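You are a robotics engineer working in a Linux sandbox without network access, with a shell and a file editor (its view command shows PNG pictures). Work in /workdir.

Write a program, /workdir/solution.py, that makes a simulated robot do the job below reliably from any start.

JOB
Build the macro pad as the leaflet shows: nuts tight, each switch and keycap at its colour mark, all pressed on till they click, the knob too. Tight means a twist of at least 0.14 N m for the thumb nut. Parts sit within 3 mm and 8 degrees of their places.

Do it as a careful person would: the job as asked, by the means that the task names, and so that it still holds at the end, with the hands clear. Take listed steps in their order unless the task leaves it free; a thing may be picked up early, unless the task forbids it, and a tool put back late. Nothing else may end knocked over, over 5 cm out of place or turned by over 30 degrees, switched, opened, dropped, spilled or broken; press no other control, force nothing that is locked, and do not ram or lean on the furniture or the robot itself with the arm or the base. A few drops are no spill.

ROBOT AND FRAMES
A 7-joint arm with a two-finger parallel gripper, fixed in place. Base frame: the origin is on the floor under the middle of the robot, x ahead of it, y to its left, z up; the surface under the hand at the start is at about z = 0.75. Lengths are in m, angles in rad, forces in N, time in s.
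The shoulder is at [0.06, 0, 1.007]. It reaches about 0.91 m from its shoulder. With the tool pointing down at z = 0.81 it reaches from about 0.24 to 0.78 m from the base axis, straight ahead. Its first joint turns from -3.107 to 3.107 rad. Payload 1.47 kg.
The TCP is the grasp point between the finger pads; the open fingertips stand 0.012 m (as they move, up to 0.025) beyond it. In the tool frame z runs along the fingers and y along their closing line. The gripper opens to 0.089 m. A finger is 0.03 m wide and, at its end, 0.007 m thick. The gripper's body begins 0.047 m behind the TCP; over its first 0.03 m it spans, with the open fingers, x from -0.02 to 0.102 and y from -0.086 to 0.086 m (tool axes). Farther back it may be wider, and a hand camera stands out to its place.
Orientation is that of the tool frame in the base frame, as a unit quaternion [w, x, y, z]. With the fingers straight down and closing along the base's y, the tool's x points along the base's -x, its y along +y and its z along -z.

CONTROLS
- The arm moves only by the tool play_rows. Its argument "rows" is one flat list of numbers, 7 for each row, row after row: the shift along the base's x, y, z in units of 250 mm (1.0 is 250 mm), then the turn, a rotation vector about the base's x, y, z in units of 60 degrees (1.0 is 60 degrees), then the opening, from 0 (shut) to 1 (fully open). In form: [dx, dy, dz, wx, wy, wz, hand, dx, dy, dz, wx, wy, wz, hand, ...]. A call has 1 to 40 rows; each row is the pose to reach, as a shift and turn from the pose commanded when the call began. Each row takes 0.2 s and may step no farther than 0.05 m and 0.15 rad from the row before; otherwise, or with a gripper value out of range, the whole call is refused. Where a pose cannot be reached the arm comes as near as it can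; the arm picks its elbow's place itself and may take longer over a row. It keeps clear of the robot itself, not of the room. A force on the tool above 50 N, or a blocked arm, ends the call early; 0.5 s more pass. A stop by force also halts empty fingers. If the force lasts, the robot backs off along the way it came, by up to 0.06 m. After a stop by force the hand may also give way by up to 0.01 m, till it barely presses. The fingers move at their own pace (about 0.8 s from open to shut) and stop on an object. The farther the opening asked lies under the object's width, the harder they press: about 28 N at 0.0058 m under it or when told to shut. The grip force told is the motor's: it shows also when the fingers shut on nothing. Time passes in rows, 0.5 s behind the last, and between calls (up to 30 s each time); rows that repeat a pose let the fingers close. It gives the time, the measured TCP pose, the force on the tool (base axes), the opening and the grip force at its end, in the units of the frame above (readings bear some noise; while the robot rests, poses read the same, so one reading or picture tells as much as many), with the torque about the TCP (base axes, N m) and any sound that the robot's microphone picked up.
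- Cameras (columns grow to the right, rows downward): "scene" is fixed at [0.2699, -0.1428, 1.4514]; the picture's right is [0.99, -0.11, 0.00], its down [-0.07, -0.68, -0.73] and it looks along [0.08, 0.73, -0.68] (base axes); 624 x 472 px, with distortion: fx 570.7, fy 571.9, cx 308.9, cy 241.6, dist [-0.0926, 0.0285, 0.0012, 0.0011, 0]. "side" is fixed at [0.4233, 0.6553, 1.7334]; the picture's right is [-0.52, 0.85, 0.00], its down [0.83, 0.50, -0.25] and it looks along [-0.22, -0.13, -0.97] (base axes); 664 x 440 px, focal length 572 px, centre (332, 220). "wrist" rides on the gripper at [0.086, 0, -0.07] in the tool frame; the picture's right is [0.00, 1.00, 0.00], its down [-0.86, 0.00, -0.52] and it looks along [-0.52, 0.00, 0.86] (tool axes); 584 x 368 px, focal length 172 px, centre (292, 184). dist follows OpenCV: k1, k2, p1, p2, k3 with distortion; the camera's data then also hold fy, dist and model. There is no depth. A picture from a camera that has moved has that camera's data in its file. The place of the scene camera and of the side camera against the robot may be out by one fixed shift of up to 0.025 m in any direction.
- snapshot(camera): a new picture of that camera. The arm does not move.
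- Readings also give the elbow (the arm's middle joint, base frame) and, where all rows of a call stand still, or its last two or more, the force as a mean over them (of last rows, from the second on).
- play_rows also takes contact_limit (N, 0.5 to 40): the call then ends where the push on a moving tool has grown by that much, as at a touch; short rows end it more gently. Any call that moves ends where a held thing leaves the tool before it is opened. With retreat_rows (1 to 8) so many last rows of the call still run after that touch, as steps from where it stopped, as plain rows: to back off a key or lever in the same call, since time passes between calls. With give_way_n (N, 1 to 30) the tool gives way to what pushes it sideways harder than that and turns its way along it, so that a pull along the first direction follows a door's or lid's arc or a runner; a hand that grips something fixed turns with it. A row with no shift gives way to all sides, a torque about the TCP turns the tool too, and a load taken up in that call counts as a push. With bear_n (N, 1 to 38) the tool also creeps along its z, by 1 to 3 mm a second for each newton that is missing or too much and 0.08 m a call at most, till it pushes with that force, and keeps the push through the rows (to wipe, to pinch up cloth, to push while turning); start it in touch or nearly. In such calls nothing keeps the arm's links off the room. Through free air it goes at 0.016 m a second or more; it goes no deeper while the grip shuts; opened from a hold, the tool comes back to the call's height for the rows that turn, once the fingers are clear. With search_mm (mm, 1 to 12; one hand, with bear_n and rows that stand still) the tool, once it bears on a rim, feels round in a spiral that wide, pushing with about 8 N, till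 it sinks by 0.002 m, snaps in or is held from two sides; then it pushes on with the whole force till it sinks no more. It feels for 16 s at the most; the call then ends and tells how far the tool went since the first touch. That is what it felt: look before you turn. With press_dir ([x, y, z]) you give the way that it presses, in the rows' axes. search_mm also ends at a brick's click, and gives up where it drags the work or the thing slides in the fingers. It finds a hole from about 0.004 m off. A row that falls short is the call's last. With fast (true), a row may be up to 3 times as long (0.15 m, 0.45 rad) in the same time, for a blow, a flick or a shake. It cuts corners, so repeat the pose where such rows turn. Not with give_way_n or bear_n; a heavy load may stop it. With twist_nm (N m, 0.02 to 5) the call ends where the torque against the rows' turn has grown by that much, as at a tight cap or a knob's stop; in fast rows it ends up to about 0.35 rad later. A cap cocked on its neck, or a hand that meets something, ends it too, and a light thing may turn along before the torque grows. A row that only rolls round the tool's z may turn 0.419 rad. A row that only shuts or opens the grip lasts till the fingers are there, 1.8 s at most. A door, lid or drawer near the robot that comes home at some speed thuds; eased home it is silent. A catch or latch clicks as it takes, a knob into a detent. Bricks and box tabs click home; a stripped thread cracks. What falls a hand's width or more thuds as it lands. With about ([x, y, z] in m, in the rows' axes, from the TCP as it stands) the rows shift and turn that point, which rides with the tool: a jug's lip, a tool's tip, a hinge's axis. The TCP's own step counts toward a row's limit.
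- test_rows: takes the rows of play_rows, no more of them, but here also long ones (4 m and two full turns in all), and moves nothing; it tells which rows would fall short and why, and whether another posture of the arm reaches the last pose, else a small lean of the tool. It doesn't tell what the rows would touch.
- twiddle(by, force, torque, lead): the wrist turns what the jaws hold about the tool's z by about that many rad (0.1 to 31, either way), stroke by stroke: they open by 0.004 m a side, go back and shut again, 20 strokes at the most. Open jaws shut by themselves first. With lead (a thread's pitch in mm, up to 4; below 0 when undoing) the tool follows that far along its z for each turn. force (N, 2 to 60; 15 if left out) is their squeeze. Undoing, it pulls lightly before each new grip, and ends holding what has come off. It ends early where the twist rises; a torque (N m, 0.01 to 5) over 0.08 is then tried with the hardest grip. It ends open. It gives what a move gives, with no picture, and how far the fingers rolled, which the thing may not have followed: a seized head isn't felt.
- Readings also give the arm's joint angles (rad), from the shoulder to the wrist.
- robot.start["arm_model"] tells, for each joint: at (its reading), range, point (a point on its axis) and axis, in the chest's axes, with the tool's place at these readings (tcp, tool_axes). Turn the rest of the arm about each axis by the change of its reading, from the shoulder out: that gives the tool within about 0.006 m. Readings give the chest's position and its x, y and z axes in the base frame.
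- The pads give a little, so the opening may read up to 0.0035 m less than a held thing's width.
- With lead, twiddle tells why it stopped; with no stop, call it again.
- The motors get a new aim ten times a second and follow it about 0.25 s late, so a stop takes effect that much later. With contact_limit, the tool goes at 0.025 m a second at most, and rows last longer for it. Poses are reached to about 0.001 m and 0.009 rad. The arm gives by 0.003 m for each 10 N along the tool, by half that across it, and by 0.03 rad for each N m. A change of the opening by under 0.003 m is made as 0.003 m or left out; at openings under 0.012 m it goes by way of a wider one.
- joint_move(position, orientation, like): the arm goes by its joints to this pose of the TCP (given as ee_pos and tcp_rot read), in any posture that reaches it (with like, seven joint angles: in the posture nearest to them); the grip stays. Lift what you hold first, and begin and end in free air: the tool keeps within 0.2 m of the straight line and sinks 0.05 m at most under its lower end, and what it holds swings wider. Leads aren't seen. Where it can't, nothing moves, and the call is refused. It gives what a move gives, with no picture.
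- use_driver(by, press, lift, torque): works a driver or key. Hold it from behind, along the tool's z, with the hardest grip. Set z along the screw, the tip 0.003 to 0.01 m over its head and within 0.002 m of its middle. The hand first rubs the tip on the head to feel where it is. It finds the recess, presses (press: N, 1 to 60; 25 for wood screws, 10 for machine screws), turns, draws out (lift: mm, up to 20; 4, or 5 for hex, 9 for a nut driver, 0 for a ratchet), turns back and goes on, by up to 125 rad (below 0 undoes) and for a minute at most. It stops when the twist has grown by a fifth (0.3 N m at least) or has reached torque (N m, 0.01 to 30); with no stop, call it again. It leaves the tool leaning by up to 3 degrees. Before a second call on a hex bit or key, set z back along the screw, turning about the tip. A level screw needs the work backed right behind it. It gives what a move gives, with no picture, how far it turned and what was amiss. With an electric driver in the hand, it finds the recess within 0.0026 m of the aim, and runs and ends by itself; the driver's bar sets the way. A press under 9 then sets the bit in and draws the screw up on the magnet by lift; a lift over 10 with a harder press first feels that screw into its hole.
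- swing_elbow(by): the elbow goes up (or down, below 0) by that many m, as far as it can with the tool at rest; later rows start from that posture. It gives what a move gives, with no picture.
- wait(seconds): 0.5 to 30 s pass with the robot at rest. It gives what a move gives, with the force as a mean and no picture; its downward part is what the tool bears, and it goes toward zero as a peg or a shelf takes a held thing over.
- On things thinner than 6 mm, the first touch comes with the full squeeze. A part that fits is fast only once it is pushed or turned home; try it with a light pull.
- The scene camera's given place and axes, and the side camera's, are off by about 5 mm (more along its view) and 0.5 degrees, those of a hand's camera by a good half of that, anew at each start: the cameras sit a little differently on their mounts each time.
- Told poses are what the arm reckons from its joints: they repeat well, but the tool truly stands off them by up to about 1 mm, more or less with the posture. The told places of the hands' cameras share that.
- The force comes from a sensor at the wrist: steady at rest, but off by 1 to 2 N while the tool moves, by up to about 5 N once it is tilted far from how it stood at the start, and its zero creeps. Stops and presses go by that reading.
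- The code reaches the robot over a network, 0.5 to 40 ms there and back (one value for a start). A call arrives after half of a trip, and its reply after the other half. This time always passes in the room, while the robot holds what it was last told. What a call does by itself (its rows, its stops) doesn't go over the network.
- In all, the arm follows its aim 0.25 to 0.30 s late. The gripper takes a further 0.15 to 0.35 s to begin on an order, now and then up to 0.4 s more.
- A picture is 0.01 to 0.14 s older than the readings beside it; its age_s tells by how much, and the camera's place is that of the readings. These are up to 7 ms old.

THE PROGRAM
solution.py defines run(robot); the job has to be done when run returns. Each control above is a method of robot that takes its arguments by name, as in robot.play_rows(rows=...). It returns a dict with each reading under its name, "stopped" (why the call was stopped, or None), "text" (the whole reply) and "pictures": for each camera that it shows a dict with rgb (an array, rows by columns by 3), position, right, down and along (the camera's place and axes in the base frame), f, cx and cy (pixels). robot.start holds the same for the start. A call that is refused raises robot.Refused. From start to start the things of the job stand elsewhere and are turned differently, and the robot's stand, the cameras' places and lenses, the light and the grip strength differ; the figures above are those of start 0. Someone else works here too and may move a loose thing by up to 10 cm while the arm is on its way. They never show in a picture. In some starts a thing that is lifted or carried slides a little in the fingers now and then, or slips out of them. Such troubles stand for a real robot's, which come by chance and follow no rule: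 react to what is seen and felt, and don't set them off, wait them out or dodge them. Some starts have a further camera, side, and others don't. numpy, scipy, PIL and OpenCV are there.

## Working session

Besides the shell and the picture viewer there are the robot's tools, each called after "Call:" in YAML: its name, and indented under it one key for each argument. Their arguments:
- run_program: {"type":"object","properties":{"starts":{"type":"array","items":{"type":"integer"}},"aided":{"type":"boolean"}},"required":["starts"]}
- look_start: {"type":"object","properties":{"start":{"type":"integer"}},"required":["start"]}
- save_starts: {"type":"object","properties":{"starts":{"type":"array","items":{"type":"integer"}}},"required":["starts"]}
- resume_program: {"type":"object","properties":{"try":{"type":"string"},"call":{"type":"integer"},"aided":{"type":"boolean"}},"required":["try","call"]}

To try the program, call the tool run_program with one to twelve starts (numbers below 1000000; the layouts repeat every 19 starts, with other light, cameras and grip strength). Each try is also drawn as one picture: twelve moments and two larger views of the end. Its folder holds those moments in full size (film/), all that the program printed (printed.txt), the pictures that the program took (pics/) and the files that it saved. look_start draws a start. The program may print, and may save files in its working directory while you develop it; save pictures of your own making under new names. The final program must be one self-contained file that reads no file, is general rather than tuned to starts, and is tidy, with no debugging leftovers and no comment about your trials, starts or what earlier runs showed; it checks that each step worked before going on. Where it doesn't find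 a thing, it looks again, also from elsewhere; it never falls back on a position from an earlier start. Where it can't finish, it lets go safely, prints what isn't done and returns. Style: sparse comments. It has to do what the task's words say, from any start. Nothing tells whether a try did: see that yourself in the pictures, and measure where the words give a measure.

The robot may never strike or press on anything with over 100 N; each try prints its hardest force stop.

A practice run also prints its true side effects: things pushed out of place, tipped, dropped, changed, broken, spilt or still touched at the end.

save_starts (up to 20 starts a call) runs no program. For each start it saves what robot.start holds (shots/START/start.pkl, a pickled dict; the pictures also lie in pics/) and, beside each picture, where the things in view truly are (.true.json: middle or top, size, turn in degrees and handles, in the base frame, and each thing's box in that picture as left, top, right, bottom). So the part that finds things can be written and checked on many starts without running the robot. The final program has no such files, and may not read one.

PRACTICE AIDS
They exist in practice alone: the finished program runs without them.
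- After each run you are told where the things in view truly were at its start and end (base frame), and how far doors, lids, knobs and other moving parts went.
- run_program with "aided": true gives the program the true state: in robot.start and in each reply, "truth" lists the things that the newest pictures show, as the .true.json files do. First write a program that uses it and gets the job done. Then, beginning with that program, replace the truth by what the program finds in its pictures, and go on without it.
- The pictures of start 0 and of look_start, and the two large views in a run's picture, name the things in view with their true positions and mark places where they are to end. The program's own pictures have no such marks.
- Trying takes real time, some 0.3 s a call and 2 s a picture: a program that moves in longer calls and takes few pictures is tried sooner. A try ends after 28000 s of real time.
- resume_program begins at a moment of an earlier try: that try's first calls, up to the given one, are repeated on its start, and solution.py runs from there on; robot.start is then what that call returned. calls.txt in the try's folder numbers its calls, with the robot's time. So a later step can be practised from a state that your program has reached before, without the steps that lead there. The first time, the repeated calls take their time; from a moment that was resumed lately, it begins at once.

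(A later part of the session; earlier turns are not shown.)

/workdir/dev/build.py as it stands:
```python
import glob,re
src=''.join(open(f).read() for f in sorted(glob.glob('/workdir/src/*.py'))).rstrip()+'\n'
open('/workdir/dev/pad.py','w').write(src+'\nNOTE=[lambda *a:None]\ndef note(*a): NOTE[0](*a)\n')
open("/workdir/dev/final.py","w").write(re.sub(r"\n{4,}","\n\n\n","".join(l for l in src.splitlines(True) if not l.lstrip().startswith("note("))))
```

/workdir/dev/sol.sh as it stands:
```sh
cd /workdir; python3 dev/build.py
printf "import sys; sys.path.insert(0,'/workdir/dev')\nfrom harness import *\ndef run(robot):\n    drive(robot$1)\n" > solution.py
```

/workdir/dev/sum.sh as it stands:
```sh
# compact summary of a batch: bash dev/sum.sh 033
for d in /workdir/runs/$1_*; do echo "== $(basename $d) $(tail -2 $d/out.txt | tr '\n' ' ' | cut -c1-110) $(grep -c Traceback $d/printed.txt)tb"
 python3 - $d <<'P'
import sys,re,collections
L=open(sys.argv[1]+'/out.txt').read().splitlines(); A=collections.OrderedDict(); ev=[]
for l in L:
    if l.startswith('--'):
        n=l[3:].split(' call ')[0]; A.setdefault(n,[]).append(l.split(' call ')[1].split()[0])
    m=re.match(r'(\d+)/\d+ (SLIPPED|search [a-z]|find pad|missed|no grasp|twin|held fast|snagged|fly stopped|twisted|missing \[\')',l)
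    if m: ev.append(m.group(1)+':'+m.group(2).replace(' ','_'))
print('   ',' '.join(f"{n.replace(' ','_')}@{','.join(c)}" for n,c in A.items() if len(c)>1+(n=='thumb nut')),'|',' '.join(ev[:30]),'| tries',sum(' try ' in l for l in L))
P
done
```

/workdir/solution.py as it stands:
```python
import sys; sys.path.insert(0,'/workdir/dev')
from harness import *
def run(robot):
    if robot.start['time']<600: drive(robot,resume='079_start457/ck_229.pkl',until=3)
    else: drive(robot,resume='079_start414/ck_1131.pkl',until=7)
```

```bash
cd /workdir && bash dev/sol.sh "" && cat solution.py && python3 -c "
for s in range(494,540): print(s, s%19, end=' | ')"; cat src/i_job.py
```

```text
import sys; sys.path.insert(0,'/workdir/dev')
from harness import *
def run(robot):
    drive(robot)
494 0 | 495 1 | 496 2 | 497 3 | 498 4 | 499 5 | 500 6 | 501 7 | 502 8 | 503 9 | 504 10 | 505 11 | 506 12 | 507 13 | 508 14 | 509 15 | 510 16 | 511 17 | 512 18 | 513 0 | 514 1 | 515 2 | 516 3 | 517 4 | 518 5 | 519 6 | 520 7 | 521 8 | 522 9 | 523 10 | 524 11 | 525 12 | 526 13 | 527 14 | 528 15 | 529 16 | 530 17 | 531 18 | 532 0 | 533 1 | 534 2 | 535 3 | 536 4 | 537 5 | 538 6 | 539 7 | # ---------------------------------------------------------------- the steps

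TIGHT, FIRM, THREAD = 0.23, 0.16, 0.8 * MM
ASIDE = 5 * MM


def likeliest_spot(misses):
    """The shift (x, y, yaw) at which a layer may pass the studs. A miss that went deeper than others was on their chamfers."""
    errors = np.random.default_rng(0).normal(size=(2000, 3)) * (1.1 * MM, 0.8 * MM, 0.003)

    def passes(spot, play=0.0):
        dx, dy, yaw = (errors - spot).T
        return np.prod([ramp(np.hypot(dx, dy + yaw * x) - play, 1.15 * MM, 0.65 * MM) for x in HOLES[:, 0]], 0)

    belief, highest = np.ones(len(errors)), max(miss.p[2] for miss in misses)
    for miss in misses:
        spot = np.r_[miss.p[:2], miss.yaw]
        belief *= 1 - 0.9 * passes(spot)
        if miss.p[2] < highest - 0.8 * MM:
            belief *= 0.25 + passes(spot, 0.8 * MM)
    return max(errors[:400], key=lambda spot: passes(spot) @ belief)


class Job(Bench):
    def __init__(self, robot):
        things = [Thing(layer, 0, 0, z, top - z) for layer, z, top in ((BOARD, 14, STUD_TOP), (SPACER, 16, STUD_TOP), (PLATE, 20, SHAFT_TOP))]
        things += [Thing(NUT, x, y, PLATE_TOP, STUD_TOP - PLATE_TOP) for x, y, _ in HOLES[::-1] / MM]
        things += [Thing(SWITCHES[colour], x, 0, PLATE_TOP - 5, 5) for colour, x in zip(COLOURS, KEYS)]
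        things += [Thing(KEYCAPS[colour], x, 0, PLATE_TOP + 7, 3.6) for colour, x in zip(COLOURS, KEYS)]
        things += [Thing(KNOB, SHAFT, 0, PLATE_TOP + 3, 8)]
        super().__init__(robot, things)
        self.bases = []

    # The pad lies loose on the mat, so its place is checked before each part goes on.

    def top_layer(self):
        return next((thing for thing in self.things[::-1] if thing.flat and thing.built), None)

    def pad_shape(self):
        top = self.top_layer()
        return top.kind.shape.lowered(-top.seat.p[2]) if top else BASE

    def put_base(self, pose):
        self.base = Pose.flat(*pose.p[:2], self.mat.p[2], pose.yaw)
        for thing in self.things:
            if thing.built:
                thing.pose = self.base @ thing.seat

    def measure_base(self):
        """The base as the hand sees it either way round, since the arm's small errors go with its posture."""
        views = []
        for way in (1, -1):
            for x in (0.13, -0.02):
                self.go(self.over(self.base.at((way * x, 0, 0)), heading(way * self.base.R[:, 0])), grip=0.07)
                views.append(self.look())
        if not self.follow_pad(views, 0):
            self.find_pad(0)
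            return
        if not self.top_layer() and score(STUDS, views, self.base @ HALF_TURN) > score(STUDS, views, self.base):
            self.put_base(self.base @ HALF_TURN)
            views.reverse()
        self.bases = [refine(self.pad_shape() + STUDS, pair, self.base, FREE * (1, 1, 0.03, 0, 0, 1)) for pair in (views[:2], views[2:])]
        note("bases", *self.bases, score(STUDS, views, self.base))

    def sight_pad(self, pose, slack):
        """Till the plate is on, the base's close measure holds unless the pad has moved by more than the slack."""
        if self.things[2].built or np.linalg.norm((pose.at(HOLES) - self.base.at(HOLES))[:, :2], axis=1).max() > slack:
            self.put_base(pose)
            self.bases = [self.base] * 2

    def follow_pad(self, views, slack=3.5 * MM):
        """Takes the pad's place from pictures. False if they don't show it near where it was."""
        shape = self.pad_shape()
        covers = [thing.pose.at(thing.kind.hull) for thing in self.things if thing.built and not thing.flat]
        views = [view.without(covers + ([(view.tool @ self.held).at(self.load.kind.hull)] if self.arm.holding else [])) for view in views]
        shifts = box_corners(*[np.arange(-8, 9, 2) * MM] * 2, (0,))
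        pose = evolve(shape, views, np.tile(self.base.R, (len(shifts), 1, 1)), self.base.p + shifts, np.array([1.5, 1.5, 0, 0, 0, 10]) * MM,
                      allowed=lambda R, p: 10 * np.linalg.norm(p - self.base.p, axis=1), keep=12)[0]
        pose = refine(shape, views, pose, np.array([1, 1, 0, 0, 0, 5]) * MM, reaches=(2, 1.5, 1.5))
        note("pad", score(shape, views, pose), score(shape.crosswise(), views, pose), self.base.inverse() @ pose)
        if score(shape, views, pose) < 0.22 or score(shape.crosswise(), views, pose) < 0.15:
            return False
        self.sight_pad(pose, slack)
        return True

    def find_pad(self, slack=2.5 * MM):
        top = self.top_layer()
        for sweep in ((0.135, -0.02), (0.1, 0.03)):
            views = self.sweep(*sweep)
            if top:
                merit, pose = find_layer(top.kind, views, self.mat, top.seat.p[2] + top.kind.thickness)
            else:
                merit, pose = find_base(views, self.mat, [thing.pose for thing in self.others(self.load) if thing.flat])
            note("find pad", merit, pose)
            if merit > 0.3:
                self.sight_pad(pose, slack)
                return
        raise Stuck("the base isn't found")

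    def hover(self, way):
        """Takes the load along way() to the pad. Returns a picture from there, which shows the pad in its place."""
        for again in (False, True):
            self.go(*way())
            view = self.look()
            if self.follow_pad([view]) or again:
                return view
            self.find_pad()

    def arrive(self, target):
        """False if the hand doesn't get over the target."""
        self.go(target)
        self.arm.settle(target)
        return np.linalg.norm((self.arm.pose.p - target.p)[:2]) < 4 * MM

    def in_front(self, tool):
        """Over the plain mat, against which the load shows well."""
        return [tool.shifted(-0.05 * self.mat.R[:, 1])]

    def offset(self, thing):
        return (self.base @ thing.seat).local(thing.pose.p)

    def at_seat(self, thing, slack=3 * MM):
        miss = self.offset(thing)
        turned = abs(wrap(thing.pose.yaw - self.base.yaw, np.pi if thing.flat else np.pi / 2)) * (thing.kind not in (NUT, KNOB))
        return np.linalg.norm(miss[:2]) < 3 * MM and abs(miss[2]) < slack and max(thing.pose.tilt, turned) < (0.028 if thing.flat else 0.14)

    def height_over(self, thing):
        return self.arm.pose.at(self.held.at(thing.foot))[2] - self.base.at(thing.seat.at(thing.foot))[2]

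    def steady(self, view, gripped, rock, slide=2.8 * MM):
        """Whether the load still sits in the fingers as it was gripped."""
        if not self.measure_load(view):
            return False
        lean = np.arccos(np.clip(self.held.R[:, 2] @ gripped.R[:, 2], -1, 1))
        return np.linalg.norm(self.held.p - gripped.p) < slide and lean < rock

    # Layers

    def stack(self, thing):
        """Lowers a layer over the studs. Where it meets one, it tries the likeliest other spot."""
        arm, gripped = self.arm, self.held

        def mouth():
            return (self.bases[int(self.held.R[0, 0] < 0)] @ thing.seat).shifted(thing.travel * UP)

        def way():
            beside = mouth().shifted(0.02 * UP - 0.07 * self.mat.R[:, 1]) @ self.held.inverse()
            path = between(arm.aim, beside, 1.0)
            middle = path[len(path) // 2]
            return middle.shifted(-self.mat.R[:, 1] * max(0, self.mat.local(middle.p)[1] - 0.02)), beside

        self.hover(way)
        self.go(mouth().shifted(0.02 * UP) @ self.held.inverse())
        misses, trial, sunk = [], np.zeros(3), False
        for attempt in range(12):
            if (attempt % 3 == 0 or sunk) and not self.steady(self.look(), gripped, 0.25, 0.03):
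                return False
            target = mouth() @ Pose.flat(*trial[:2], 3 * MM, trial[2]) @ self.held.inverse()
            # a layer that sits aslant between the pads leaves one finger in the base's way
            if spare_reach(target) < -2 * MM or abs(target.R[2, 1]) > 0.12:
                return False
            arm.move(target, rest=1, contact_limit=4)
            arm.settle(target)
            arm.shift(UP * (4.5 * MM - self.height_over(thing)), step=0.0015, contact_limit=2.5)
            there = mouth().inverse() @ arm.pose @ self.held
            note("try", trial, there, arm.force, bool(arm.stopped))
            sunk = there.p[2] < -4.5 * MM - (thing.kind is PLATE) * 2 * MM
            if sunk and self.measure_load(self.look()) and abs((arm.pose @ self.held).R[2, 0]) < 0.025:
                thing.pose = self.base @ thing.seat
                self.let_go(8 * MM)
                return self.confirm(thing, self.inspect(self.base.p), thing.pose) and self.at_seat(thing)
            misses.append(there)
            trial = likeliest_spot(misses)
            arm.shift(UP * (3 * MM - there.p[2] + 8 * MM * sunk), step=0.004)
        return False

    def clear_pad(self, thing):
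        """Takes off a later layer that has come along under this one."""
        views = self.inspect(self.base.p, thing.tries)
        for other in self.things:
            for guess in self.guesses(other, views) if other.flat and not other.built and other is not thing else ():
                note("stray", other.kind.name, score(other.kind.details, views, guess), guess)
                if on_layer(self.base, guess.p, 0.02) and score(other.kind.details, views, guess) > 0.45 and self.confirm(other, views, guess):
                    self.set_aside(other)
                    return

    # Nuts

    def nut_hold(self, thing):
        """The pitch and offset of the fingers on a nut, and the wrist's roll at the start and end of a stroke."""
        stud = self.base.at(thing.seat.p) + 0.005 * UP
        for pitch, offset, roll in ((0, 0, 2.4), (0.15, -8 * MM, 1.0), (0.15, -8 * MM, 0.7), (0.3, -8 * MM, 0.8), (0.3, -8 * MM, 0.5)):
            R = pointing_down(azimuth(stud) + roll, pitch)
            if spare_reach(Pose(R, stud - R @ (offset, 0, 0.022))) > 3 * MM:
                break
        return pitch, offset, roll, max(-roll, -2.0)

    def round_nut(self, middle, roll, pitch):
        R = pointing_down(azimuth(middle) + roll, pitch)
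        return Pose(R, middle - R @ self.held.p)

    def roll_nut(self, middle, pitch, end, lead=THREAD, **options):
        start = wrist_roll(self.arm.aim)
        rolls = np.linspace(start, end, 2 + int(abs(end - start) / (0.13 if pitch else 0.33)))
        self.arm.play([self.round_nut(middle + UP * lead * (roll - start) / (2 * np.pi), roll, pitch) for roll in rolls], **options)

    def held_fast(self, unloaded):
        """A light pull, in short steps, so that the pad isn't lifted along."""
        arm = self.arm
        for _ in range(4):
            if arm.force[2] - unloaded[2] > -2.2:
                arm.shift(2 * MM * UP, rest=2)
                note("pull", arm.force - unloaded)
        return arm.force[2] - unloaded[2] <= -2.2

    def start_nut(self, thing):
        """Sets the nut on its stud and turns it till the thread takes."""
        arm, gripped = self.arm, self.held
        pitch, _, first, last = self.nut_hold(thing)

        def over_stud():
            return self.round_nut(self.base.at(thing.seat.p) + (thing.travel + 2.5 * MM) * UP, first, pitch)

        for aside in [0] + [1.5 * MM * level(angle) for angle in np.radians([0, 180, 90, 270])]:
            if not self.steady(self.hover(lambda: self.in_front(over_stud())), gripped, 0.09):
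                return False
            if not self.arrive(over_stud().shifted(aside)):
                continue
            unloaded = arm.force
            if arm.shift(-8 * MM * UP, step=0.0015, contact_limit=3):
                continue
            note("nut on", thing.travel - self.height_over(thing), arm.force)
            arm.shift(-MM * UP, rest=2)
            note("pushed", thing.travel - self.height_over(thing), arm.force - unloaded)
            self.roll_nut(arm.aim.at(self.held.p) + 0.15 * MM * (arm.force - unloaded) * (1, 1, 0), pitch, last)
            sunk, middle = thing.travel - self.height_over(thing), arm.aim.at(self.held.p)
            note("turned", sunk, arm.force - unloaded)
            if self.held_fast(unloaded) or (pitch and sunk > 1.5 * MM):
                arm.move(self.round_nut(middle, last, pitch))
                thing.pose = Pose(self.base.R, middle)
                return self.run_down(thing)
        self.set_down()
        if thing.tries:
            # the thread takes from one face only, and a nut that fell may lie on the other
            thing.pose = thing.pose.turned_over()
        return False

    def run_down(self, thing):
        """Turns the nut stroke by stroke till it is tight. The fingers start round it or clear of it."""
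        arm, opening = self.arm, NUT.width + 4.5 * MM
        pitch, offset, first, last = self.nut_hold(thing)
        faces = [np.array([EY * side * NUT.width / 2]) for side in (-1, 1)]
        # beside the encoder's shaft the fingertips must ride high
        middle = np.r_[thing.pose.p[:2], self.base.at(thing.seat.p)[2] + (0.5 if pitch else 3) * MM]
        self.held = Grasp(pointing_down(0, pitch), 0 * UP, faces, UP, NUT.height / 2 - NUT.floor, offset, True, 0).tool.inverse()

        def twist():
            return arm.torque[2] + np.cross(arm.pose.p - middle, arm.force)[2]

        if arm.holding:
            arm.set_grip(opening)
        elif not self.go(self.round_nut(middle, first, pitch), grip=opening):
            return False
        firm = 0
        for _ in range(int(9 * 2 * np.pi / (first - last)) + 5):
            self.roll_nut(middle, pitch, first, 0)
            idle, unloaded = twist(), arm.force
            arm.set_grip(0)
            if abs(arm.opening - NUT.width) > 2 * MM:
                break
            self.roll_nut(middle, pitch, last, twist_nm=0.19)
            note("stroke", wrist_roll(arm.pose), arm.force - unloaded, twist() - idle, arm.opening, bool(arm.stopped))
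            twists, steps = [twist() - idle], 4 if arm.stopped else 14
            if not arm.stopped:
                middle[:2] += 0.12 * MM * (arm.force - unloaded)[:2]
            if arm.stopped or twists[0] > FIRM / 2:
                while len(twists) <= steps and twists[-1] < TIGHT:
                    self.roll_nut(arm.aim.at(self.held.p), pitch, wrist_roll(arm.aim) - 0.04)
                    twists.append(twist() - idle)
                note("snug", np.array(twists) * 100)
                # a weak grip rides over the knurl before the full twist, so a lesser one counts if it comes back
                firm += 3 if twists[-1] > TIGHT else np.mean(sorted(twists)[-2:]) > FIRM
            if firm >= 3:
                break
            arm.set_grip(opening)
        thing.pose = Pose(self.base.R, middle)
        self.let_go(4 * MM)
        views = self.inspect(middle)
        self.follow_pad(views)
        return firm >= 3 and self.confirm(thing, views, self.base @ thing.seat) and self.at_seat(thing)

    # Switches, keycaps and the knob

    def upright_at(self, point, grip_point):
        """The tool along the pad with `grip_point` (tool frame) at the point, leaning out only as far as the reach demands."""
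        for lean in np.radians(np.arange(0, 8, 0.5)):
            R = turn(level(azimuth(point) - np.pi / 2) * lean) @ pointing_down(self.base.yaw + np.pi)
            if spare_reach(Pose(R, point - R @ grip_point)) > SPARE:
                break
        return Pose(R, point - R @ grip_point)

    def press_on(self, thing):
        arm, gripped = self.arm, self.held

        def over_seat():
            return self.upright_at(self.base.at(thing.seat.at(thing.foot)) + (thing.travel + 2.5 * MM) * UP, self.held.at(thing.foot))

        for _ in range(3):
            if not self.steady(self.hover(lambda: self.in_front(over_seat())), gripped, 0.17):
                return False
            if not self.arrive(over_seat()):
                continue
            arm.snapped = False
            arm.bear(14, 10, search_mm=3)
            note("search", self.height_over(thing), arm.pose.p - over_seat().p, arm.snapped, arm.stopped)
            # a part that rocks on the rim lets the hand wander off sideways
            if not arm.snapped and np.linalg.norm((arm.pose.p - over_seat().p)[:2]) > 5.5 * MM:
                continue
            if not arm.snapped and self.height_over(thing) < max(thing.travel - 1.5 * MM, 2.5 * MM):
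                arm.bear(16)
                note("bear", self.height_over(thing), arm.snapped)
            if arm.snapped or self.height_over(thing) < 2.8 * MM:
                thing.pose = self.base @ thing.seat
                self.let_go()
                return self.press_home(thing, arm.snapped)
        return False

    def press_home(self, thing, clicked=False):
        """Pushes on the thing's top with shut fingers till it has clicked, and checks the height of the top."""
        arm, top = self.arm, self.base.at(thing.seat.p) + UP * (thing.kind.height / 2 + 4 * MM)
        arm.set_grip(0)
        if not self.arrive(self.upright_at(top, np.array([ASIDE * thing.kind.square, 0, tip_depth(0)]))):
            return False
        arm.snapped, thing.pressed = False, True
        for force in (16, 23, 28, 34):
            arm.bear(force, 8)
            note("press", force, arm.force, arm.snapped, arm.pose.p[2] + 4 * MM - tip_depth(0) - top[2])
            if clicked or arm.snapped:
                return abs(arm.pose.p[2] - tip_depth(0) - top[2] + 4 * MM) < 1.8 * MM
        return False

    # The whole job

    def attempt(self, thing):
        """One try at building a thing in, from wherever it lies. True once it sits."""
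        arm, kind = self.arm, thing.kind
        self.locate(thing)
        if thing.flat and self.at_seat(thing):
            return True
        seated = not thing.flat and self.at_seat(thing, thing.travel + 3 * MM)
        if seated and not thing.pressed:
            thing.pressed = True
            return self.run_down(thing) if kind is NUT else self.press_home(thing)
        grasp = self.choose_grasp(thing, self.nut_hold(thing)[:2] if kind is NUT else (0, ASIDE * (kind is not KNOB)))
        if not (thing.flat or seated) and (grasp is None or len(thing.failed) > 3):
            note("no grasp")
            thing.failed = []
            self.make_room(thing)
            return False
        if grasp is None or not self.take(thing, grasp):
            return False
        thing.pressed, gripped_at = False, arm.aim
        if seated and self.held_fast(grasp.unloaded):
            note("held fast", arm.force)
            arm.move(gripped_at)
            self.let_go()
            return kind is not NUT and self.at_seat(thing, 2 * MM)
        if not arm.shift(0.008 * UP, step=0.003, contact_limit=5):
            note("snagged", arm.force)
            self.let_go()
            return False
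        self.rise()
        if grasp.ready and (self.stack if thing.flat else self.start_nut if kind is NUT else self.press_on)(thing):
            return True
        if arm.holding:
            self.set_down()
        if thing.flat and grasp.ready:
            self.clear_pad(thing)
            if self.bases[0] is self.bases[1]:
                self.measure_base()
        return False

    def build_in(self, thing):
        for thing.tries in range(12):
            try:
                thing.built = self.attempt(thing)
            except Slipped:
                lost, pose = self.load, self.arm.pose @ self.held
                lost.pose = pose.shifted(-UP * self.relief(lost).gap(pose.at(lost.kind.hull)))
                note("SLIPPED", lost.pose)
            if thing.built:
                note("BUILT", thing.kind.name)
                self.put_base(thing.pose if thing.kind is PLATE and abs(wrap(thing.pose.yaw - self.base.yaw)) < 0.1 else self.base)
                return
        raise Stuck(f"the {thing.kind.name} won't go on")

    def withdraw(self):
        with suppress(Slipped, self.robot.Refused):
            if self.arm.holding:
                self.set_down()
        with suppress(Slipped, self.robot.Refused):
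            if self.mat is not None:
                self.rise()
                self.arm.fly(Pose(self.arm.aim.R, (*self.arm.aim.p[:2], self.mat.p[2] + 0.2)))


def run(robot):
    job = Job(robot)
    try:
        job.survey()
        job.measure_base()
        for thing in job.things:
            job.build_in(thing)
        print("The macro pad is built.")
    except (Stuck, robot.Refused) as reason:
        print(f"Stopped: {reason}. Not done:", ", ".join(thing.kind.name for thing in job.things if not thing.built))
    job.withdraw()
```

Call:
run_program:
  starts: [495,497,509,500,501,502]

```text
start 495: the program ran to its end; ended at 1256 s after 812 calls; force stops 0; side effects: none; picture: runs/082_start495/film.png
truly, at the start (base frame, m): circuit board middle [0.253, 0.667, 0.773], turned 143.0 degrees; spacer frame middle [0.225, 0.579, 0.766], turned -45.0 degrees; switch plate middle [0.21, 0.674, 0.764], turned 134.0 degrees; thumb nut middle [0.649, 0.398, 0.761], turned -45.0 degrees; thumb nut middle [0.66, 0.31, 0.761], turned -51.0 degrees; red key switch middle [0.525, 0.418, 0.764], turned -123.0 degrees; orange key switch middle [0.374, 0.561, 0.764], turned 92.0 degrees; yellow key switch middle [0.583, 0.336, 0.764], turned -45.0 degrees; green key switch middle [0.425, 0.477, 0.764], turned 47.0 degrees; blue key switch middle [0.548, 0.325, 0.764], turned 151.0 degrees; purple key switch middle [0.477, 0.442, 0.764], turned -45.0 degrees; red keycap middle [0.385, 0.455, 0.761], turned -152.0 degrees; orange keycap middle [0.474, 0.287, 0.761], turned 3.0 degrees; yellow keycap middle [0.438, 0.407, 0.761], turned 30.0 degrees; green keycap middle [0.534, 0.287, 0.761], turned -45.0 degrees; blue keycap middle [0.334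, 0.434, 0.761], turned -17.0 degrees
truly, at the end (base frame, m): circuit board middle [0.531, 0.516, 0.779], turned -45.0 degrees; spacer frame middle [0.531, 0.516, 0.774], turned -45.0 degrees; switch plate middle [0.531, 0.516, 0.776], turned -45.0 degrees; thumb nut middle [0.608, 0.45, 0.783], turned 25.0 degrees; thumb nut middle [0.466, 0.594, 0.783], turned 37.0 degrees; red key switch middle [0.48, 0.567, 0.78], turned 44.0 degrees; orange key switch middle [0.496, 0.551, 0.78], turned 44.0 degrees; yellow key switch middle [0.512, 0.535, 0.78], turned 135.0 degrees; green key switch middle [0.527, 0.519, 0.78], turned -135.0 degrees; blue key switch middle [0.543, 0.503, 0.78], turned -45.0 degrees; purple key switch middle [0.559, 0.487, 0.78], turned -45.0 degrees; red keycap middle [0.48, 0.567, 0.79], turned -135.0 degrees; orange keycap middle [0.496, 0.551, 0.79], turned 44.0 degrees; yellow keycap middle [0.512, 0.535, 0.79], turned 44.0 degrees; green keycap middle [0.527, 0.519, 0.79], turned 135.0 degrees; blue keycap middle [0.543, 0.503, 0.79], turned 135.0 degrees

start 497: the program ran to its end; ended at 1169 s after 777 calls; force stops 0; side effects: none; picture: runs/082_start497/film.png
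truly, at the start (base frame, m): circuit board middle [0.027, 0.651, 0.775], turned -66.0 degrees; spacer frame middle [0.013, 0.508, 0.766], turned -45.0 degrees; switch plate middle [0.074, 0.569, 0.765], turned -45.0 degrees; thumb nut middle [0.455, 0.282, 0.761], turned -144.0 degrees; thumb nut middle [0.501, 0.272, 0.761], turned -132.0 degrees; red key switch middle [0.294, 0.354, 0.764], turned -12.0 degrees; orange key switch middle [0.21, 0.448, 0.764], turned 80.0 degrees; yellow key switch middle [0.392, 0.304, 0.764], turned 142.0 degrees; green key switch middle [0.23, 0.407, 0.764], turned -45.0 degrees; blue key switch middle [0.318, 0.325, 0.764], turned 80.0 degrees; purple key switch middle [0.229, 0.351, 0.764], turned -29.0 degrees; red keycap middle [0.18, 0.357, 0.761], turned -45.0 degrees; orange keycap middle [0.286, 0.251, 0.761], turned -45.0 degrees; yellow keycap middle [0.161, 0.292, 0.76], turned -136.0 degrees; green keycap middle [0.299, 0.168, 0.761], turned -44.0 degrees; blue keycap middle [0.097, 0.348, 0.759], turned -94.0 degrees
truly, at the end (base frame, m): circuit board middle [0.317, 0.445, 0.779], turned -46.0 degrees; spacer frame middle [0.317, 0.444, 0.774], turned -46.0 degrees; switch plate middle [0.317, 0.444, 0.776], turned -46.0 degrees; thumb nut middle [0.394, 0.378, 0.783], turned -56.0 degrees; thumb nut middle [0.252, 0.522, 0.783], turned -167.0 degrees; red key switch middle [0.266, 0.496, 0.78], turned 134.0 degrees; orange key switch middle [0.282, 0.48, 0.78], turned 135.0 degrees; yellow key switch middle [0.298, 0.464, 0.78], turned 135.0 degrees; green key switch middle [0.313, 0.448, 0.78], turned -46.0 degrees; blue key switch middle [0.329, 0.432, 0.78], turned -136.0 degrees; purple key switch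 middle [0.345, 0.415, 0.78], turned 134.0 degrees; red keycap middle [0.266, 0.496, 0.79], turned -46.0 degrees; orange keycap middle [0.282, 0.48, 0.79], turned -46.0 degrees; yellow keycap middle [0.298, 0.464, 0.79], turned 44.0 degrees; green keycap middle [0.313, 0.448, 0.79], turned -45.0 degrees; blue keycap middle [0.329, 0.432, 0.79], turned 134.0 degrees

start 509: the program ran to its end; ended at 1226 s after 813 calls; force stops 0; side effects: none; picture: runs/082_start509/film.png
truly, at the start (base frame, m): circuit board middle [0.194, 0.522, 0.775], turned 137.0 degrees; spacer frame middle [0.119, 0.472, 0.766], turned -45.0 degrees; switch plate middle [0.181, 0.534, 0.765], turned -45.0 degrees; thumb nut middle [0.543, 0.291, 0.761], turned -45.0 degrees; thumb nut middle [0.629, 0.259, 0.761], turned 45.0 degrees; red key switch middle [0.376, 0.288, 0.764], turned 103.0 degrees; orange key switch middle [0.303, 0.43, 0.764], turned 140.0 degrees; yellow key switch middle [0.505, 0.201, 0.764], turned -80.0 degrees; green key switch middle [0.318, 0.355, 0.764], turned 170.0 degrees; blue key switch middle [0.426, 0.23, 0.764], turned 41.0 degrees; purple key switch middle [0.407, 0.352, 0.764], turned 176.0 degrees; red keycap middle [0.286, 0.322, 0.761], turned -45.0 degrees; orange keycap middle [0.388, 0.162, 0.761], turned 92.0 degrees; yellow keycap middle [0.275, 0.268, 0.761], turned -20.0 degrees; green keycap middle [0.411, 0.122, 0.761], turned 130.0 degrees; blue keycap middle [0.234, 0.308, 0.761], turned 72.0 degrees
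truly, at the end (base frame, m): circuit board middle [0.425, 0.41, 0.779], turned -45.0 degrees; spacer frame middle [0.425, 0.41, 0.774], turned -45.0 degrees; switch plate middle [0.425, 0.41, 0.776], turned -45.0 degrees; thumb nut middle [0.502, 0.344, 0.783], turned 25.0 degrees; thumb nut middle [0.359, 0.487, 0.783], turned -94.0 degrees; red key switch middle [0.374, 0.461, 0.78], turned 135.0 degrees; orange key switch middle [0.39, 0.445, 0.78], turned 135.0 degrees; yellow key switch middle [0.406, 0.429, 0.78], turned -45.0 degrees; green key switch middle [0.422, 0.414, 0.78], turned -45.0 degrees; blue key switch middle [0.437, 0.398, 0.78], turned 45.0 degrees; purple key switch middle [0.453, 0.382, 0.78], turned 135.0 degrees; red keycap middle [0.374, 0.461, 0.79], turned -46.0 degrees; orange keycap middle [0.39, 0.445, 0.79], turned 135.0 degrees; yellow keycap middle [0.406, 0.429, 0.79], turned 44.0 degrees; green keycap middle [0.422, 0.414, 0.79], turned -45.0 degrees; blue keycap middle [0.437, 0.398, 0.79], turned 46.0 degrees

start 500: the program ran to its end; ended at 1172 s after 761 calls; force stops 0; side effects: none; picture: runs/082_start500/film.png
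truly, at the start (base frame, m): circuit board middle [0.274, 0.586, 0.775], turned -40.0 degrees; spacer frame middle [0.213, 0.459, 0.766], turned 141.0 degrees; switch plate middle [0.251, 0.534, 0.765], turned -45.0 degrees; thumb nut middle [0.651, 0.301, 0.761], turned 12.0 degrees; thumb nut middle [0.656, 0.249, 0.761], turned -45.0 degrees; red key switch middle [0.52, 0.314, 0.764], turned -13.0 degrees; orange key switch middle [0.349, 0.419, 0.764], turned -131.0 degrees; yellow key switch middle [0.548, 0.23, 0.764], turned -45.0 degrees; green key switch middle [0.406, 0.371, 0.764], turned -45.0 degrees; blue key switch middle [0.513, 0.265, 0.764], turned -45.0 degrees; purple key switch middle [0.453, 0.32, 0.764], turned 78.0 degrees; red keycap middle [0.396, 0.327, 0.761], turned 141.0 degrees; orange keycap middle [0.455, 0.183, 0.761], turned -50.0 degrees; yellow keycap middle [0.357, 0.255, 0.761], turned -128.0 degrees; green keycap middle [0.457, 0.128, 0.759], turned -107.0 degrees; blue keycap middle [0.368, 0.362, 0.761], turned -26.0 degrees
truly, at the end (base frame, m): circuit board middle [0.494, 0.41, 0.779], turned -46.0 degrees; spacer frame middle [0.494, 0.41, 0.774], turned -46.0 degrees; switch plate middle [0.493, 0.41, 0.776], turned -46.0 degrees; thumb nut middle [0.57, 0.343, 0.783], turned 155.0 degrees; thumb nut middle [0.43, 0.488, 0.783], turned 37.0 degrees; red key switch middle [0.444, 0.463, 0.78], turned -137.0 degrees; orange key switch middle [0.459, 0.446, 0.78], turned 44.0 degrees; yellow key switch middle [0.475, 0.43, 0.78], turned 133.0 degrees; green key switch middle [0.49, 0.414, 0.78], turned -47.0 degrees; blue key switch middle [0.506, 0.397, 0.78], turned 134.0 degrees; purple key switch middle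 [0.521, 0.381, 0.78], turned 134.0 degrees; red keycap middle [0.444, 0.463, 0.79], turned 133.0 degrees; orange keycap middle [0.459, 0.446, 0.79], turned 43.0 degrees; yellow keycap middle [0.475, 0.43, 0.79], turned -137.0 degrees; green keycap middle [0.49, 0.414, 0.79], turned -137.0 degrees; blue keycap middle [0.506, 0.397, 0.79], turned 134.0 degrees

start 501: the program ran to its end; ended at 1080 s after 705 calls; force stops 0; side effects: none; picture: runs/082_start501/film.png
truly, at the start (base frame, m): circuit board middle [0.237, 0.61, 0.775], turned 165.0 degrees; spacer frame middle [0.154, 0.508, 0.766], turned -45.0 degrees; switch plate middle [0.215, 0.569, 0.765], turned -45.0 degrees; thumb nut middle [0.578, 0.327, 0.761], turned -45.0 degrees; thumb nut middle [0.621, 0.285, 0.761], turned -45.0 degrees; red key switch middle [0.438, 0.305, 0.764], turned -151.0 degrees; orange key switch middle [0.34, 0.462, 0.764], turned 5.0 degrees; yellow key switch middle [0.561, 0.296, 0.764], turned -97.0 degrees; green key switch middle [0.387, 0.395, 0.764], turned 97.0 degrees; blue key switch middle [0.495, 0.294, 0.764], turned 75.0 degrees; purple key switch middle [0.426, 0.403, 0.764], turned 152.0 degrees; red keycap middle [0.346, 0.37, 0.761], turned -139.0 degrees; orange keycap middle [0.416, 0.23, 0.761], turned -49.0 degrees; yellow keycap middle [0.366, 0.316, 0.761], turned -46.0 degrees; green keycap middle [0.426, 0.192, 0.761], turned 105.0 degrees; blue keycap middle [0.286, 0.393, 0.761], turned -45.0 degrees
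truly, at the end (base frame, m): circuit board middle [0.46, 0.446, 0.779], turned -45.0 degrees; spacer frame middle [0.459, 0.446, 0.774], turned -45.0 degrees; switch plate middle [0.459, 0.446, 0.776], turned -45.0 degrees; thumb nut middle [0.537, 0.381, 0.783], turned 21.0 degrees; thumb nut middle [0.394, 0.523, 0.783], turned 18.0 degrees; red key switch middle [0.409, 0.497, 0.78], turned -135.0 degrees; orange key switch middle [0.424, 0.481, 0.78], turned 135.0 degrees; yellow key switch middle [0.44, 0.465, 0.78], turned 45.0 degrees; green key switch middle [0.456, 0.449, 0.78], turned -135.0 degrees; blue key switch middle [0.472, 0.433, 0.78], turned -135.0 degrees; purple key switch middle [0.488, 0.417, 0.78], turned 135.0 degrees; red keycap middle [0.409, 0.497, 0.79], turned -45.0 degrees; orange keycap middle [0.424, 0.481, 0.79], turned 135.0 degrees; yellow keycap middle [0.44, 0.465, 0.79], turned -45.0 degrees; green keycap middle [0.456, 0.449, 0.79], turned 135.0 degrees; blue keycap middle [0.472, 0.433, 0.79], turned -45.0 degrees

start 502: the program ran to its end; ended at 1079 s after 699 calls; force stops 0; side effects: none; picture: runs/082_start502/film.png
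truly, at the start (base frame, m): circuit board middle [0.739, 0.474, 0.769], turned -124.0 degrees; spacer frame middle [0.538, 0.405, 0.766], turned 95.0 degrees; switch plate middle [0.605, 0.4, 0.765], turned -90.0 degrees; thumb nut middle [0.641, -0.055, 0.761], turned -94.0 degrees; thumb nut middle [0.624, -0.119, 0.761], turned 159.0 degrees; red key switch middle [0.571, 0.096, 0.764], turned -10.0 degrees; orange key switch middle [0.6, 0.225, 0.764], turned -90.0 degrees; yellow key switch middle [0.6, -0.025, 0.764], turned -90.0 degrees; green key switch middle [0.571, 0.205, 0.764], turned 176.0 degrees; blue key switch middle [0.578, 0.009, 0.764], turned -4.0 degrees; purple key switch middle [0.6, 0.125, 0.764], turned -90.0 degrees; red keycap middle [0.514, 0.193, 0.761], turned 15.0 degrees; orange keycap middle [0.478, 0.028, 0.761], turned -47.0 degrees; yellow keycap middle [0.468, 0.148, 0.759], turned -105.0 degrees; green keycap middle [0.505, -0.051, 0.761], turned 37.0 degrees; blue keycap middle [0.535, 0.24, 0.761], turned 152.0 degrees
truly, at the end (base frame, m): circuit board middle [0.689, 0.139, 0.779], turned -91.0 degrees; spacer frame middle [0.688, 0.139, 0.774], turned -91.0 degrees; switch plate middle [0.689, 0.14, 0.776], turned -91.0 degrees; thumb nut middle [0.695, 0.038, 0.783], turned -120.0 degrees; thumb nut middle [0.698, 0.24, 0.783], turned -150.0 degrees; red key switch middle [0.69, 0.211, 0.78], turned 89.0 degrees; orange key switch middle [0.689, 0.189, 0.78], turned 89.0 degrees; yellow key switch middle [0.689, 0.166, 0.78], turned -91.0 degrees; green key switch middle [0.689, 0.144, 0.78], turned 179.0 degrees; blue key switch middle [0.688, 0.122, 0.78], turned -1.0 degrees; purple key switch middle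 [0.688, 0.099, 0.78], turned -91.0 degrees; red keycap middle [0.69, 0.211, 0.79], turned -1.0 degrees; orange keycap middle [0.689, 0.189, 0.79], turned 0.0 degrees; yellow keycap middle [0.689, 0.166, 0.79], turned -91.0 degrees; green keycap middle [0.689, 0.144, 0.79], turned 179.0 degrees; blue keycap middle [0.688, 0.122, 0.79], turned 179.0 degrees
```

```bash
cd /workdir && bash dev/sum.sh 082
```

```text
== 082_start495 ALL DONE end 812 941s  0tb
    switch_plate@103,137,150,170 thumb_nut@200,211,292 orange_switch@402,421 red_keycap@576,590 knob@759,783 | 27:missing_[' 124:search_s 136:missed 149:missed 211:SLIPPED 548:search_p 590:SLIPPED 594:search_r | tries 5
== 082_start497 ALL DONE end 777 794s  0tb
    orange_switch@318,331,356,378 yellow_keycap@576,596 blue_keycap@655,675 purple_keycap@704,724 | 331:SLIPPED 347:twisted 356:twisted 600:twisted | tries 3
== 082_start500 ALL DONE end 761 830s  0tb
    red_switch@334,341,354,373 green_keycap@626,646 | 265:find_pad 346:search_r 350:no_grasp | tries 3
== 082_start501 ALL DONE end 705 837s  0tb
     | 478:search_p 650:twisted | tries 7
== 082_start502 ALL DONE end 699 772s  0tb
    yellow_keycap@520,540 knob@656,669 | 404:search_b 669:SLIPPED | tries 3
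== 082_start509 ALL DONE end 813 935s  0tb
    circuit_board@36,108 purple_switch@532,551 knob@746,783 | 27:missing_[' 183:search_s 692:twisted 751:twisted | tries 11
```

```bash
cd /workdir && rm -rf dev/src_v3 && cp -r src dev/src_v3 && python3 dev/build.py && cp dev/final.py solution.py && cp dev/final.py dev/final_v3.py && grep -n "note\|open(\|import \|print(" solution.py | head -30; md5sum solution.py
```

```text
2:import copy
3:from contextlib import suppress
5:import cv2
6:import numpy as np
7:from scipy.optimize import least_squares
8:from scipy.spatial.transform import Rotation
1946:        print("The macro pad is built.")
1948:        print(f"Stopped: {reason}. Not done:", ", ".join(thing.kind.name for thing in job.things if not thing.built))
54a4f66cd55d93514418085d1258a5d7  solution.py
```

Call:
run_program:
  starts: [503,504,505,506,507,508]

```text
start 503: the program ran to its end; ended at 1181 s after 773 calls; force stops 0; side effects: none; picture: runs/083_start503/film.png
truly, at the start (base frame, m): circuit board middle [0.167, 0.815, 0.774], turned -92.0 degrees; spacer frame middle [0.049, 0.63, 0.763], turned -44.0 degrees; switch plate middle [0.145, 0.711, 0.765], turned -45.0 degrees; thumb nut middle [0.502, 0.414, 0.761], turned 24.0 degrees; thumb nut middle [0.593, 0.397, 0.759], turned 116.0 degrees; red key switch middle [0.371, 0.477, 0.764], turned -45.0 degrees; orange key switch middle [0.265, 0.583, 0.764], turned -45.0 degrees; yellow key switch middle [0.434, 0.378, 0.764], turned -137.0 degrees; green key switch middle [0.308, 0.581, 0.764], turned -2.0 degrees; blue key switch middle [0.407, 0.442, 0.764], turned -45.0 degrees; purple key switch middle [0.323, 0.474, 0.764], turned -143.0 degrees; red keycap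 middle [0.251, 0.499, 0.761], turned -45.0 degrees; orange keycap middle [0.374, 0.351, 0.761], turned -34.0 degrees; yellow keycap middle [0.251, 0.409, 0.759], turned 48.0 degrees; green keycap middle [0.392, 0.315, 0.761], turned 5.0 degrees; blue keycap middle [0.152, 0.509, 0.759], turned 120.0 degrees
truly, at the end (base frame, m): circuit board middle [0.389, 0.589, 0.779], turned -45.0 degrees; spacer frame middle [0.388, 0.588, 0.774], turned -45.0 degrees; switch plate middle [0.389, 0.589, 0.776], turned -45.0 degrees; thumb nut middle [0.466, 0.523, 0.783], turned 105.0 degrees; thumb nut middle [0.323, 0.665, 0.783], turned 118.0 degrees; red key switch middle [0.338, 0.64, 0.78], turned -45.0 degrees; orange key switch middle [0.354, 0.624, 0.78], turned -45.0 degrees; yellow key switch middle [0.37, 0.608, 0.78], turned -135.0 degrees; green key switch middle [0.386, 0.592, 0.78], turned 45.0 degrees; blue key switch middle [0.402, 0.576, 0.78], turned -45.0 degrees; purple key switch middle [0.418, 0.561, 0.78], turned -135.0 degrees; red keycap middle [0.338, 0.64, 0.79], turned -45.0 degrees; orange keycap middle [0.354, 0.624, 0.79], turned 135.0 degrees; yellow keycap middle [0.37, 0.608, 0.79], turned -135.0 degrees; green keycap middle [0.386, 0.592, 0.79], turned 45.0 degrees; blue keycap middle [0.402, 0.576, 0.79], turned 45.0 degrees
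The macro pad is built.

start 504: the program ran to its end; ended at 1136 s after 722 calls; force stops 0; side effects: none; picture: runs/083_start504/film.png
truly, at the start (base frame, m): circuit board middle [0.268, 0.708, 0.771], turned 37.0 degrees; spacer frame middle [0.276, 0.446, 0.764], turned 118.0 degrees; switch plate middle [0.251, 0.605, 0.765], turned -45.0 degrees; thumb nut middle [0.583, 0.329, 0.761], turned 114.0 degrees; thumb nut middle [0.672, 0.29, 0.761], turned 52.0 degrees; red key switch middle [0.465, 0.338, 0.764], turned 58.0 degrees; orange key switch middle [0.389, 0.492, 0.764], turned 172.0 degrees; yellow key switch middle [0.535, 0.278, 0.764], turned -165.0 degrees; green key switch middle [0.406, 0.442, 0.764], turned -45.0 degrees; blue key switch middle [0.513, 0.336, 0.764], turned -45.0 degrees; purple key switch middle [0.44, 0.363, 0.764], turned -65.0 degrees; red keycap middle [0.357, 0.393, 0.761], turned -45.0 degrees; orange keycap middle [0.424, 0.236, 0.759], turned -13.0 degrees; yellow keycap middle [0.392, 0.357, 0.761], turned -45.0 degrees; green keycap middle [0.492, 0.231, 0.761], turned -77.0 degrees; blue keycap middle [0.285, 0.432, 0.761], turned 14.0 degrees
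truly, at the end (base frame, m): circuit board middle [0.495, 0.481, 0.779], turned -45.0 degrees; spacer frame middle [0.496, 0.481, 0.774], turned -46.0 degrees; switch plate middle [0.496, 0.481, 0.776], turned -46.0 degrees; thumb nut middle [0.572, 0.415, 0.783], turned 174.0 degrees; thumb nut middle [0.43, 0.559, 0.783], turned 134.0 degrees; red key switch middle [0.445, 0.532, 0.78], turned 44.0 degrees; orange key switch middle [0.461, 0.516, 0.78], turned -46.0 degrees; yellow key switch middle [0.477, 0.5, 0.78], turned -135.0 degrees; green key switch middle [0.493, 0.484, 0.78], turned -46.0 degrees; blue key switch middle [0.508, 0.468, 0.78], turned 44.0 degrees; purple key switch middle [0.524, 0.452, 0.78], turned -46.0 degrees; red keycap middle [0.445, 0.532, 0.79], turned -46.0 degrees; orange keycap middle [0.461, 0.516, 0.79], turned -46.0 degrees; yellow keycap middle [0.477, 0.5, 0.79], turned -46.0 degrees; green keycap middle [0.493, 0.484, 0.79], turned -46.0 degrees; blue keycap middle [0.508, 0.468, 0.79], turned 135.0 degrees
The macro pad is built.

start 505: the program ran to its end; ended at 1213 s after 775 calls; force stops 0; side effects: none; picture: runs/083_start505/film.png
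truly, at the start (base frame, m): circuit board middle [0.163, 0.61, 0.775], turned -47.0 degrees; spacer frame middle [0.119, 0.543, 0.766], turned -45.0 degrees; switch plate middle [0.18, 0.605, 0.765], turned -45.0 degrees; thumb nut middle [0.543, 0.362, 0.761], turned -45.0 degrees; thumb nut middle [0.579, 0.288, 0.761], turned 75.0 degrees; red key switch middle [0.379, 0.355, 0.764], turned -107.0 degrees; orange key switch middle [0.3, 0.477, 0.764], turned -45.0 degrees; yellow key switch middle [0.477, 0.301, 0.764], turned -45.0 degrees; green key switch middle [0.336, 0.457, 0.764], turned 101.0 degrees; blue key switch middle [0.431, 0.318, 0.764], turned 109.0 degrees; purple key switch middle [0.409, 0.424, 0.764], turned -153.0 degrees; red keycap middle [0.286, 0.393, 0.761], turned -45.0 degrees; orange keycap middle [0.385, 0.258, 0.761], turned 172.0 degrees; yellow keycap middle [0.254, 0.337, 0.759], turned -177.0 degrees; green keycap middle [0.402, 0.214, 0.761], turned -13.0 degrees; blue keycap middle [0.208, 0.395, 0.761], turned 62.0 degrees
truly, at the end (base frame, m): circuit board middle [0.424, 0.48, 0.779], turned -46.0 degrees; spacer frame middle [0.423, 0.479, 0.774], turned -46.0 degrees; switch plate middle [0.423, 0.48, 0.776], turned -46.0 degrees; thumb nut middle [0.5, 0.413, 0.783], turned -3.0 degrees; thumb nut middle [0.359, 0.558, 0.783], turned 166.0 degrees; red key switch middle [0.373, 0.531, 0.78], turned -46.0 degrees; orange key switch middle [0.388, 0.515, 0.78], turned -46.0 degrees; yellow key switch middle [0.404, 0.499, 0.78], turned -46.0 degrees; green key switch middle [0.42, 0.483, 0.78], turned 134.0 degrees; blue key switch middle [0.436, 0.467, 0.78], turned 134.0 degrees; purple key switch middle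 [0.451, 0.451, 0.78], turned -46.0 degrees; red keycap middle [0.373, 0.531, 0.79], turned -46.0 degrees; orange keycap middle [0.388, 0.515, 0.79], turned -46.0 degrees; yellow keycap middle [0.404, 0.499, 0.79], turned -136.0 degrees; green keycap middle [0.42, 0.483, 0.79], turned 134.0 degrees; blue keycap middle [0.436, 0.467, 0.79], turned -136.0 degrees
The macro pad is built.

start 506: the program ran to its end; ended at 1214 s after 805 calls; force stops 0; side effects: none; picture: runs/083_start506/film.png
truly, at the start (base frame, m): circuit board middle [0.269, 0.614, 0.773], turned -45.0 degrees; spacer frame middle [0.151, 0.52, 0.766], turned 142.0 degrees; switch plate middle [0.216, 0.569, 0.765], turned -45.0 degrees; thumb nut middle [0.583, 0.299, 0.761], turned 148.0 degrees; thumb nut middle [0.677, 0.298, 0.76], turned 150.0 degrees; red key switch middle [0.429, 0.32, 0.764], turned -132.0 degrees; orange key switch middle [0.336, 0.442, 0.764], turned -45.0 degrees; yellow key switch middle [0.513, 0.265, 0.764], turned -45.0 degrees; green key switch middle [0.373, 0.455, 0.764], turned 52.0 degrees; blue key switch middle [0.501, 0.298, 0.764], turned 65.0 degrees; purple key switch middle [0.372, 0.375, 0.764], turned 125.0 degrees; red keycap middle [0.322, 0.357, 0.761], turned -45.0 degrees; orange keycap middle [0.438, 0.241, 0.761], turned 100.0 degrees; yellow keycap middle [0.302, 0.302, 0.761], turned 3.0 degrees; green keycap middle [0.481, 0.218, 0.761], turned -139.0 degrees; blue keycap middle [0.243, 0.396, 0.761], turned 168.0 degrees
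truly, at the end (base frame, m): circuit board middle [0.459, 0.443, 0.779], turned -46.0 degrees; spacer frame middle [0.459, 0.444, 0.774], turned -46.0 degrees; switch plate middle [0.46, 0.444, 0.776], turned -46.0 degrees; thumb nut middle [0.535, 0.377, 0.783], turned 109.0 degrees; thumb nut middle [0.394, 0.522, 0.783], turned -174.0 degrees; red key switch middle [0.41, 0.495, 0.78], turned -136.0 degrees; orange key switch middle [0.425, 0.479, 0.78], turned -46.0 degrees; yellow key switch middle [0.441, 0.463, 0.78], turned -46.0 degrees; green key switch middle [0.457, 0.447, 0.78], turned 134.0 degrees; blue key switch middle [0.472, 0.431, 0.78], turned 134.0 degrees; purple key switch middle [0.488, 0.415, 0.78], turned 134.0 degrees; red keycap middle [0.41, 0.495, 0.79], turned -46.0 degrees; orange keycap middle [0.425, 0.479, 0.79], turned 134.0 degrees; yellow keycap middle [0.441, 0.463, 0.79], turned -136.0 degrees; green keycap middle [0.457, 0.447, 0.79], turned 44.0 degrees; blue keycap middle [0.472, 0.431, 0.79], turned -46.0 degrees
The macro pad is built.

start 507: the program ran to its end; ended at 1192 s after 773 calls; force stops 0; side effects: none; picture: runs/083_start507/film.png
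truly, at the start (base frame, m): circuit board middle [0.238, 0.797, 0.765], turned 106.0 degrees; spacer frame middle [0.119, 0.614, 0.766], turned -45.0 degrees; switch plate middle [0.18, 0.675, 0.765], turned -45.0 degrees; thumb nut middle [0.53, 0.414, 0.761], turned -113.0 degrees; thumb nut middle [0.619, 0.36, 0.761], turned 6.0 degrees; red key switch middle [0.399, 0.461, 0.764], turned 141.0 degrees; orange key switch middle [0.292, 0.566, 0.764], turned -171.0 degrees; yellow key switch middle [0.503, 0.361, 0.764], turned -119.0 degrees; green key switch middle [0.317, 0.54, 0.764], turned 66.0 degrees; blue key switch middle [0.461, 0.42, 0.764], turned 112.0 degrees; purple key switch middle [0.349, 0.471, 0.764], turned 126.0 degrees; red keycap middle [0.26, 0.451, 0.761], turned -78.0 degrees; orange keycap middle [0.424, 0.374, 0.761], turned -66.0 degrees; yellow keycap middle [0.305, 0.412, 0.761], turned -150.0 degrees; green keycap middle [0.462, 0.32, 0.761], turned -61.0 degrees; blue keycap middle [0.259, 0.533, 0.761], turned -16.0 degrees
truly, at the end (base frame, m): circuit board middle [0.422, 0.551, 0.779], turned -45.0 degrees; spacer frame middle [0.424, 0.551, 0.774], turned -45.0 degrees; switch plate middle [0.423, 0.551, 0.776], turned -45.0 degrees; thumb nut middle [0.5, 0.484, 0.783], turned -37.0 degrees; thumb nut middle [0.358, 0.628, 0.783], turned 168.0 degrees; red key switch middle [0.372, 0.602, 0.78], turned 135.0 degrees; orange key switch middle [0.388, 0.586, 0.78], turned -46.0 degrees; yellow key switch middle [0.404, 0.57, 0.78], turned 46.0 degrees; green key switch middle [0.42, 0.554, 0.78], turned 44.0 degrees; blue key switch middle [0.436, 0.538, 0.78], turned 134.0 degrees; purple key switch middle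 [0.452, 0.522, 0.78], turned 134.0 degrees; red keycap middle [0.372, 0.602, 0.79], turned -45.0 degrees; orange keycap middle [0.388, 0.586, 0.79], turned -46.0 degrees; yellow keycap middle [0.404, 0.57, 0.79], turned 134.0 degrees; green keycap middle [0.42, 0.554, 0.79], turned -46.0 degrees; blue keycap middle [0.436, 0.538, 0.79], turned -45.0 degrees
The macro pad is built.

start 508: the program ran to its end; ended at 1247 s after 792 calls; force stops 0; side effects: none; picture: runs/083_start508/film.png
truly, at the start (base frame, m): circuit board middle [0.2, 0.644, 0.772], turned 159.0 degrees; spacer frame middle [0.119, 0.472, 0.766], turned -45.0 degrees; switch plate middle [0.18, 0.534, 0.765], turned -45.0 degrees; thumb nut middle [0.527, 0.307, 0.761], turned -136.0 degrees; thumb nut middle [0.601, 0.235, 0.761], turned 173.0 degrees; red key switch middle [0.422, 0.287, 0.764], turned -131.0 degrees; orange key switch middle [0.312, 0.445, 0.764], turned -180.0 degrees; yellow key switch middle [0.475, 0.219, 0.764], turned -43.0 degrees; green key switch middle [0.349, 0.39, 0.764], turned 168.0 degrees; blue key switch middle [0.442, 0.265, 0.764], turned -45.0 degrees; purple key switch middle [0.398, 0.34, 0.764], turned 24.0 degrees; red keycap middle [0.303, 0.341, 0.761], turned -179.0 degrees; orange keycap middle [0.368, 0.202, 0.761], turned -144.0 degrees; yellow keycap middle [0.322, 0.287, 0.761], turned -45.0 degrees; green keycap middle [0.414, 0.178, 0.761], turned -14.0 degrees; blue keycap middle [0.226, 0.376, 0.761], turned 17.0 degrees
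truly, at the end (base frame, m): circuit board middle [0.424, 0.408, 0.779], turned -47.0 degrees; spacer frame middle [0.424, 0.408, 0.774], turned -47.0 degrees; switch plate middle [0.423, 0.408, 0.776], turned -46.0 degrees; thumb nut middle [0.36, 0.487, 0.783], turned -96.0 degrees; thumb nut middle [0.499, 0.341, 0.783], turned -122.0 degrees; red key switch middle [0.374, 0.461, 0.78], turned 44.0 degrees; orange key switch middle [0.389, 0.444, 0.78], turned -136.0 degrees; yellow key switch middle [0.405, 0.428, 0.78], turned 134.0 degrees; green key switch middle [0.42, 0.412, 0.78], turned -136.0 degrees; blue key switch middle [0.436, 0.395, 0.78], turned -47.0 degrees; purple key switch middle [0.451, 0.379, 0.78], turned -137.0 degrees; red keycap middle [0.374, 0.461, 0.79], turned -136.0 degrees; orange keycap middle [0.389, 0.444, 0.79], turned -137.0 degrees; yellow keycap middle [0.405, 0.428, 0.79], turned -46.0 degrees; green keycap middle [0.42, 0.412, 0.79], turned 134.0 degrees; blue keycap middle [0.436, 0.395, 0.79], turned 43.0 degrees
The macro pad is built.
```

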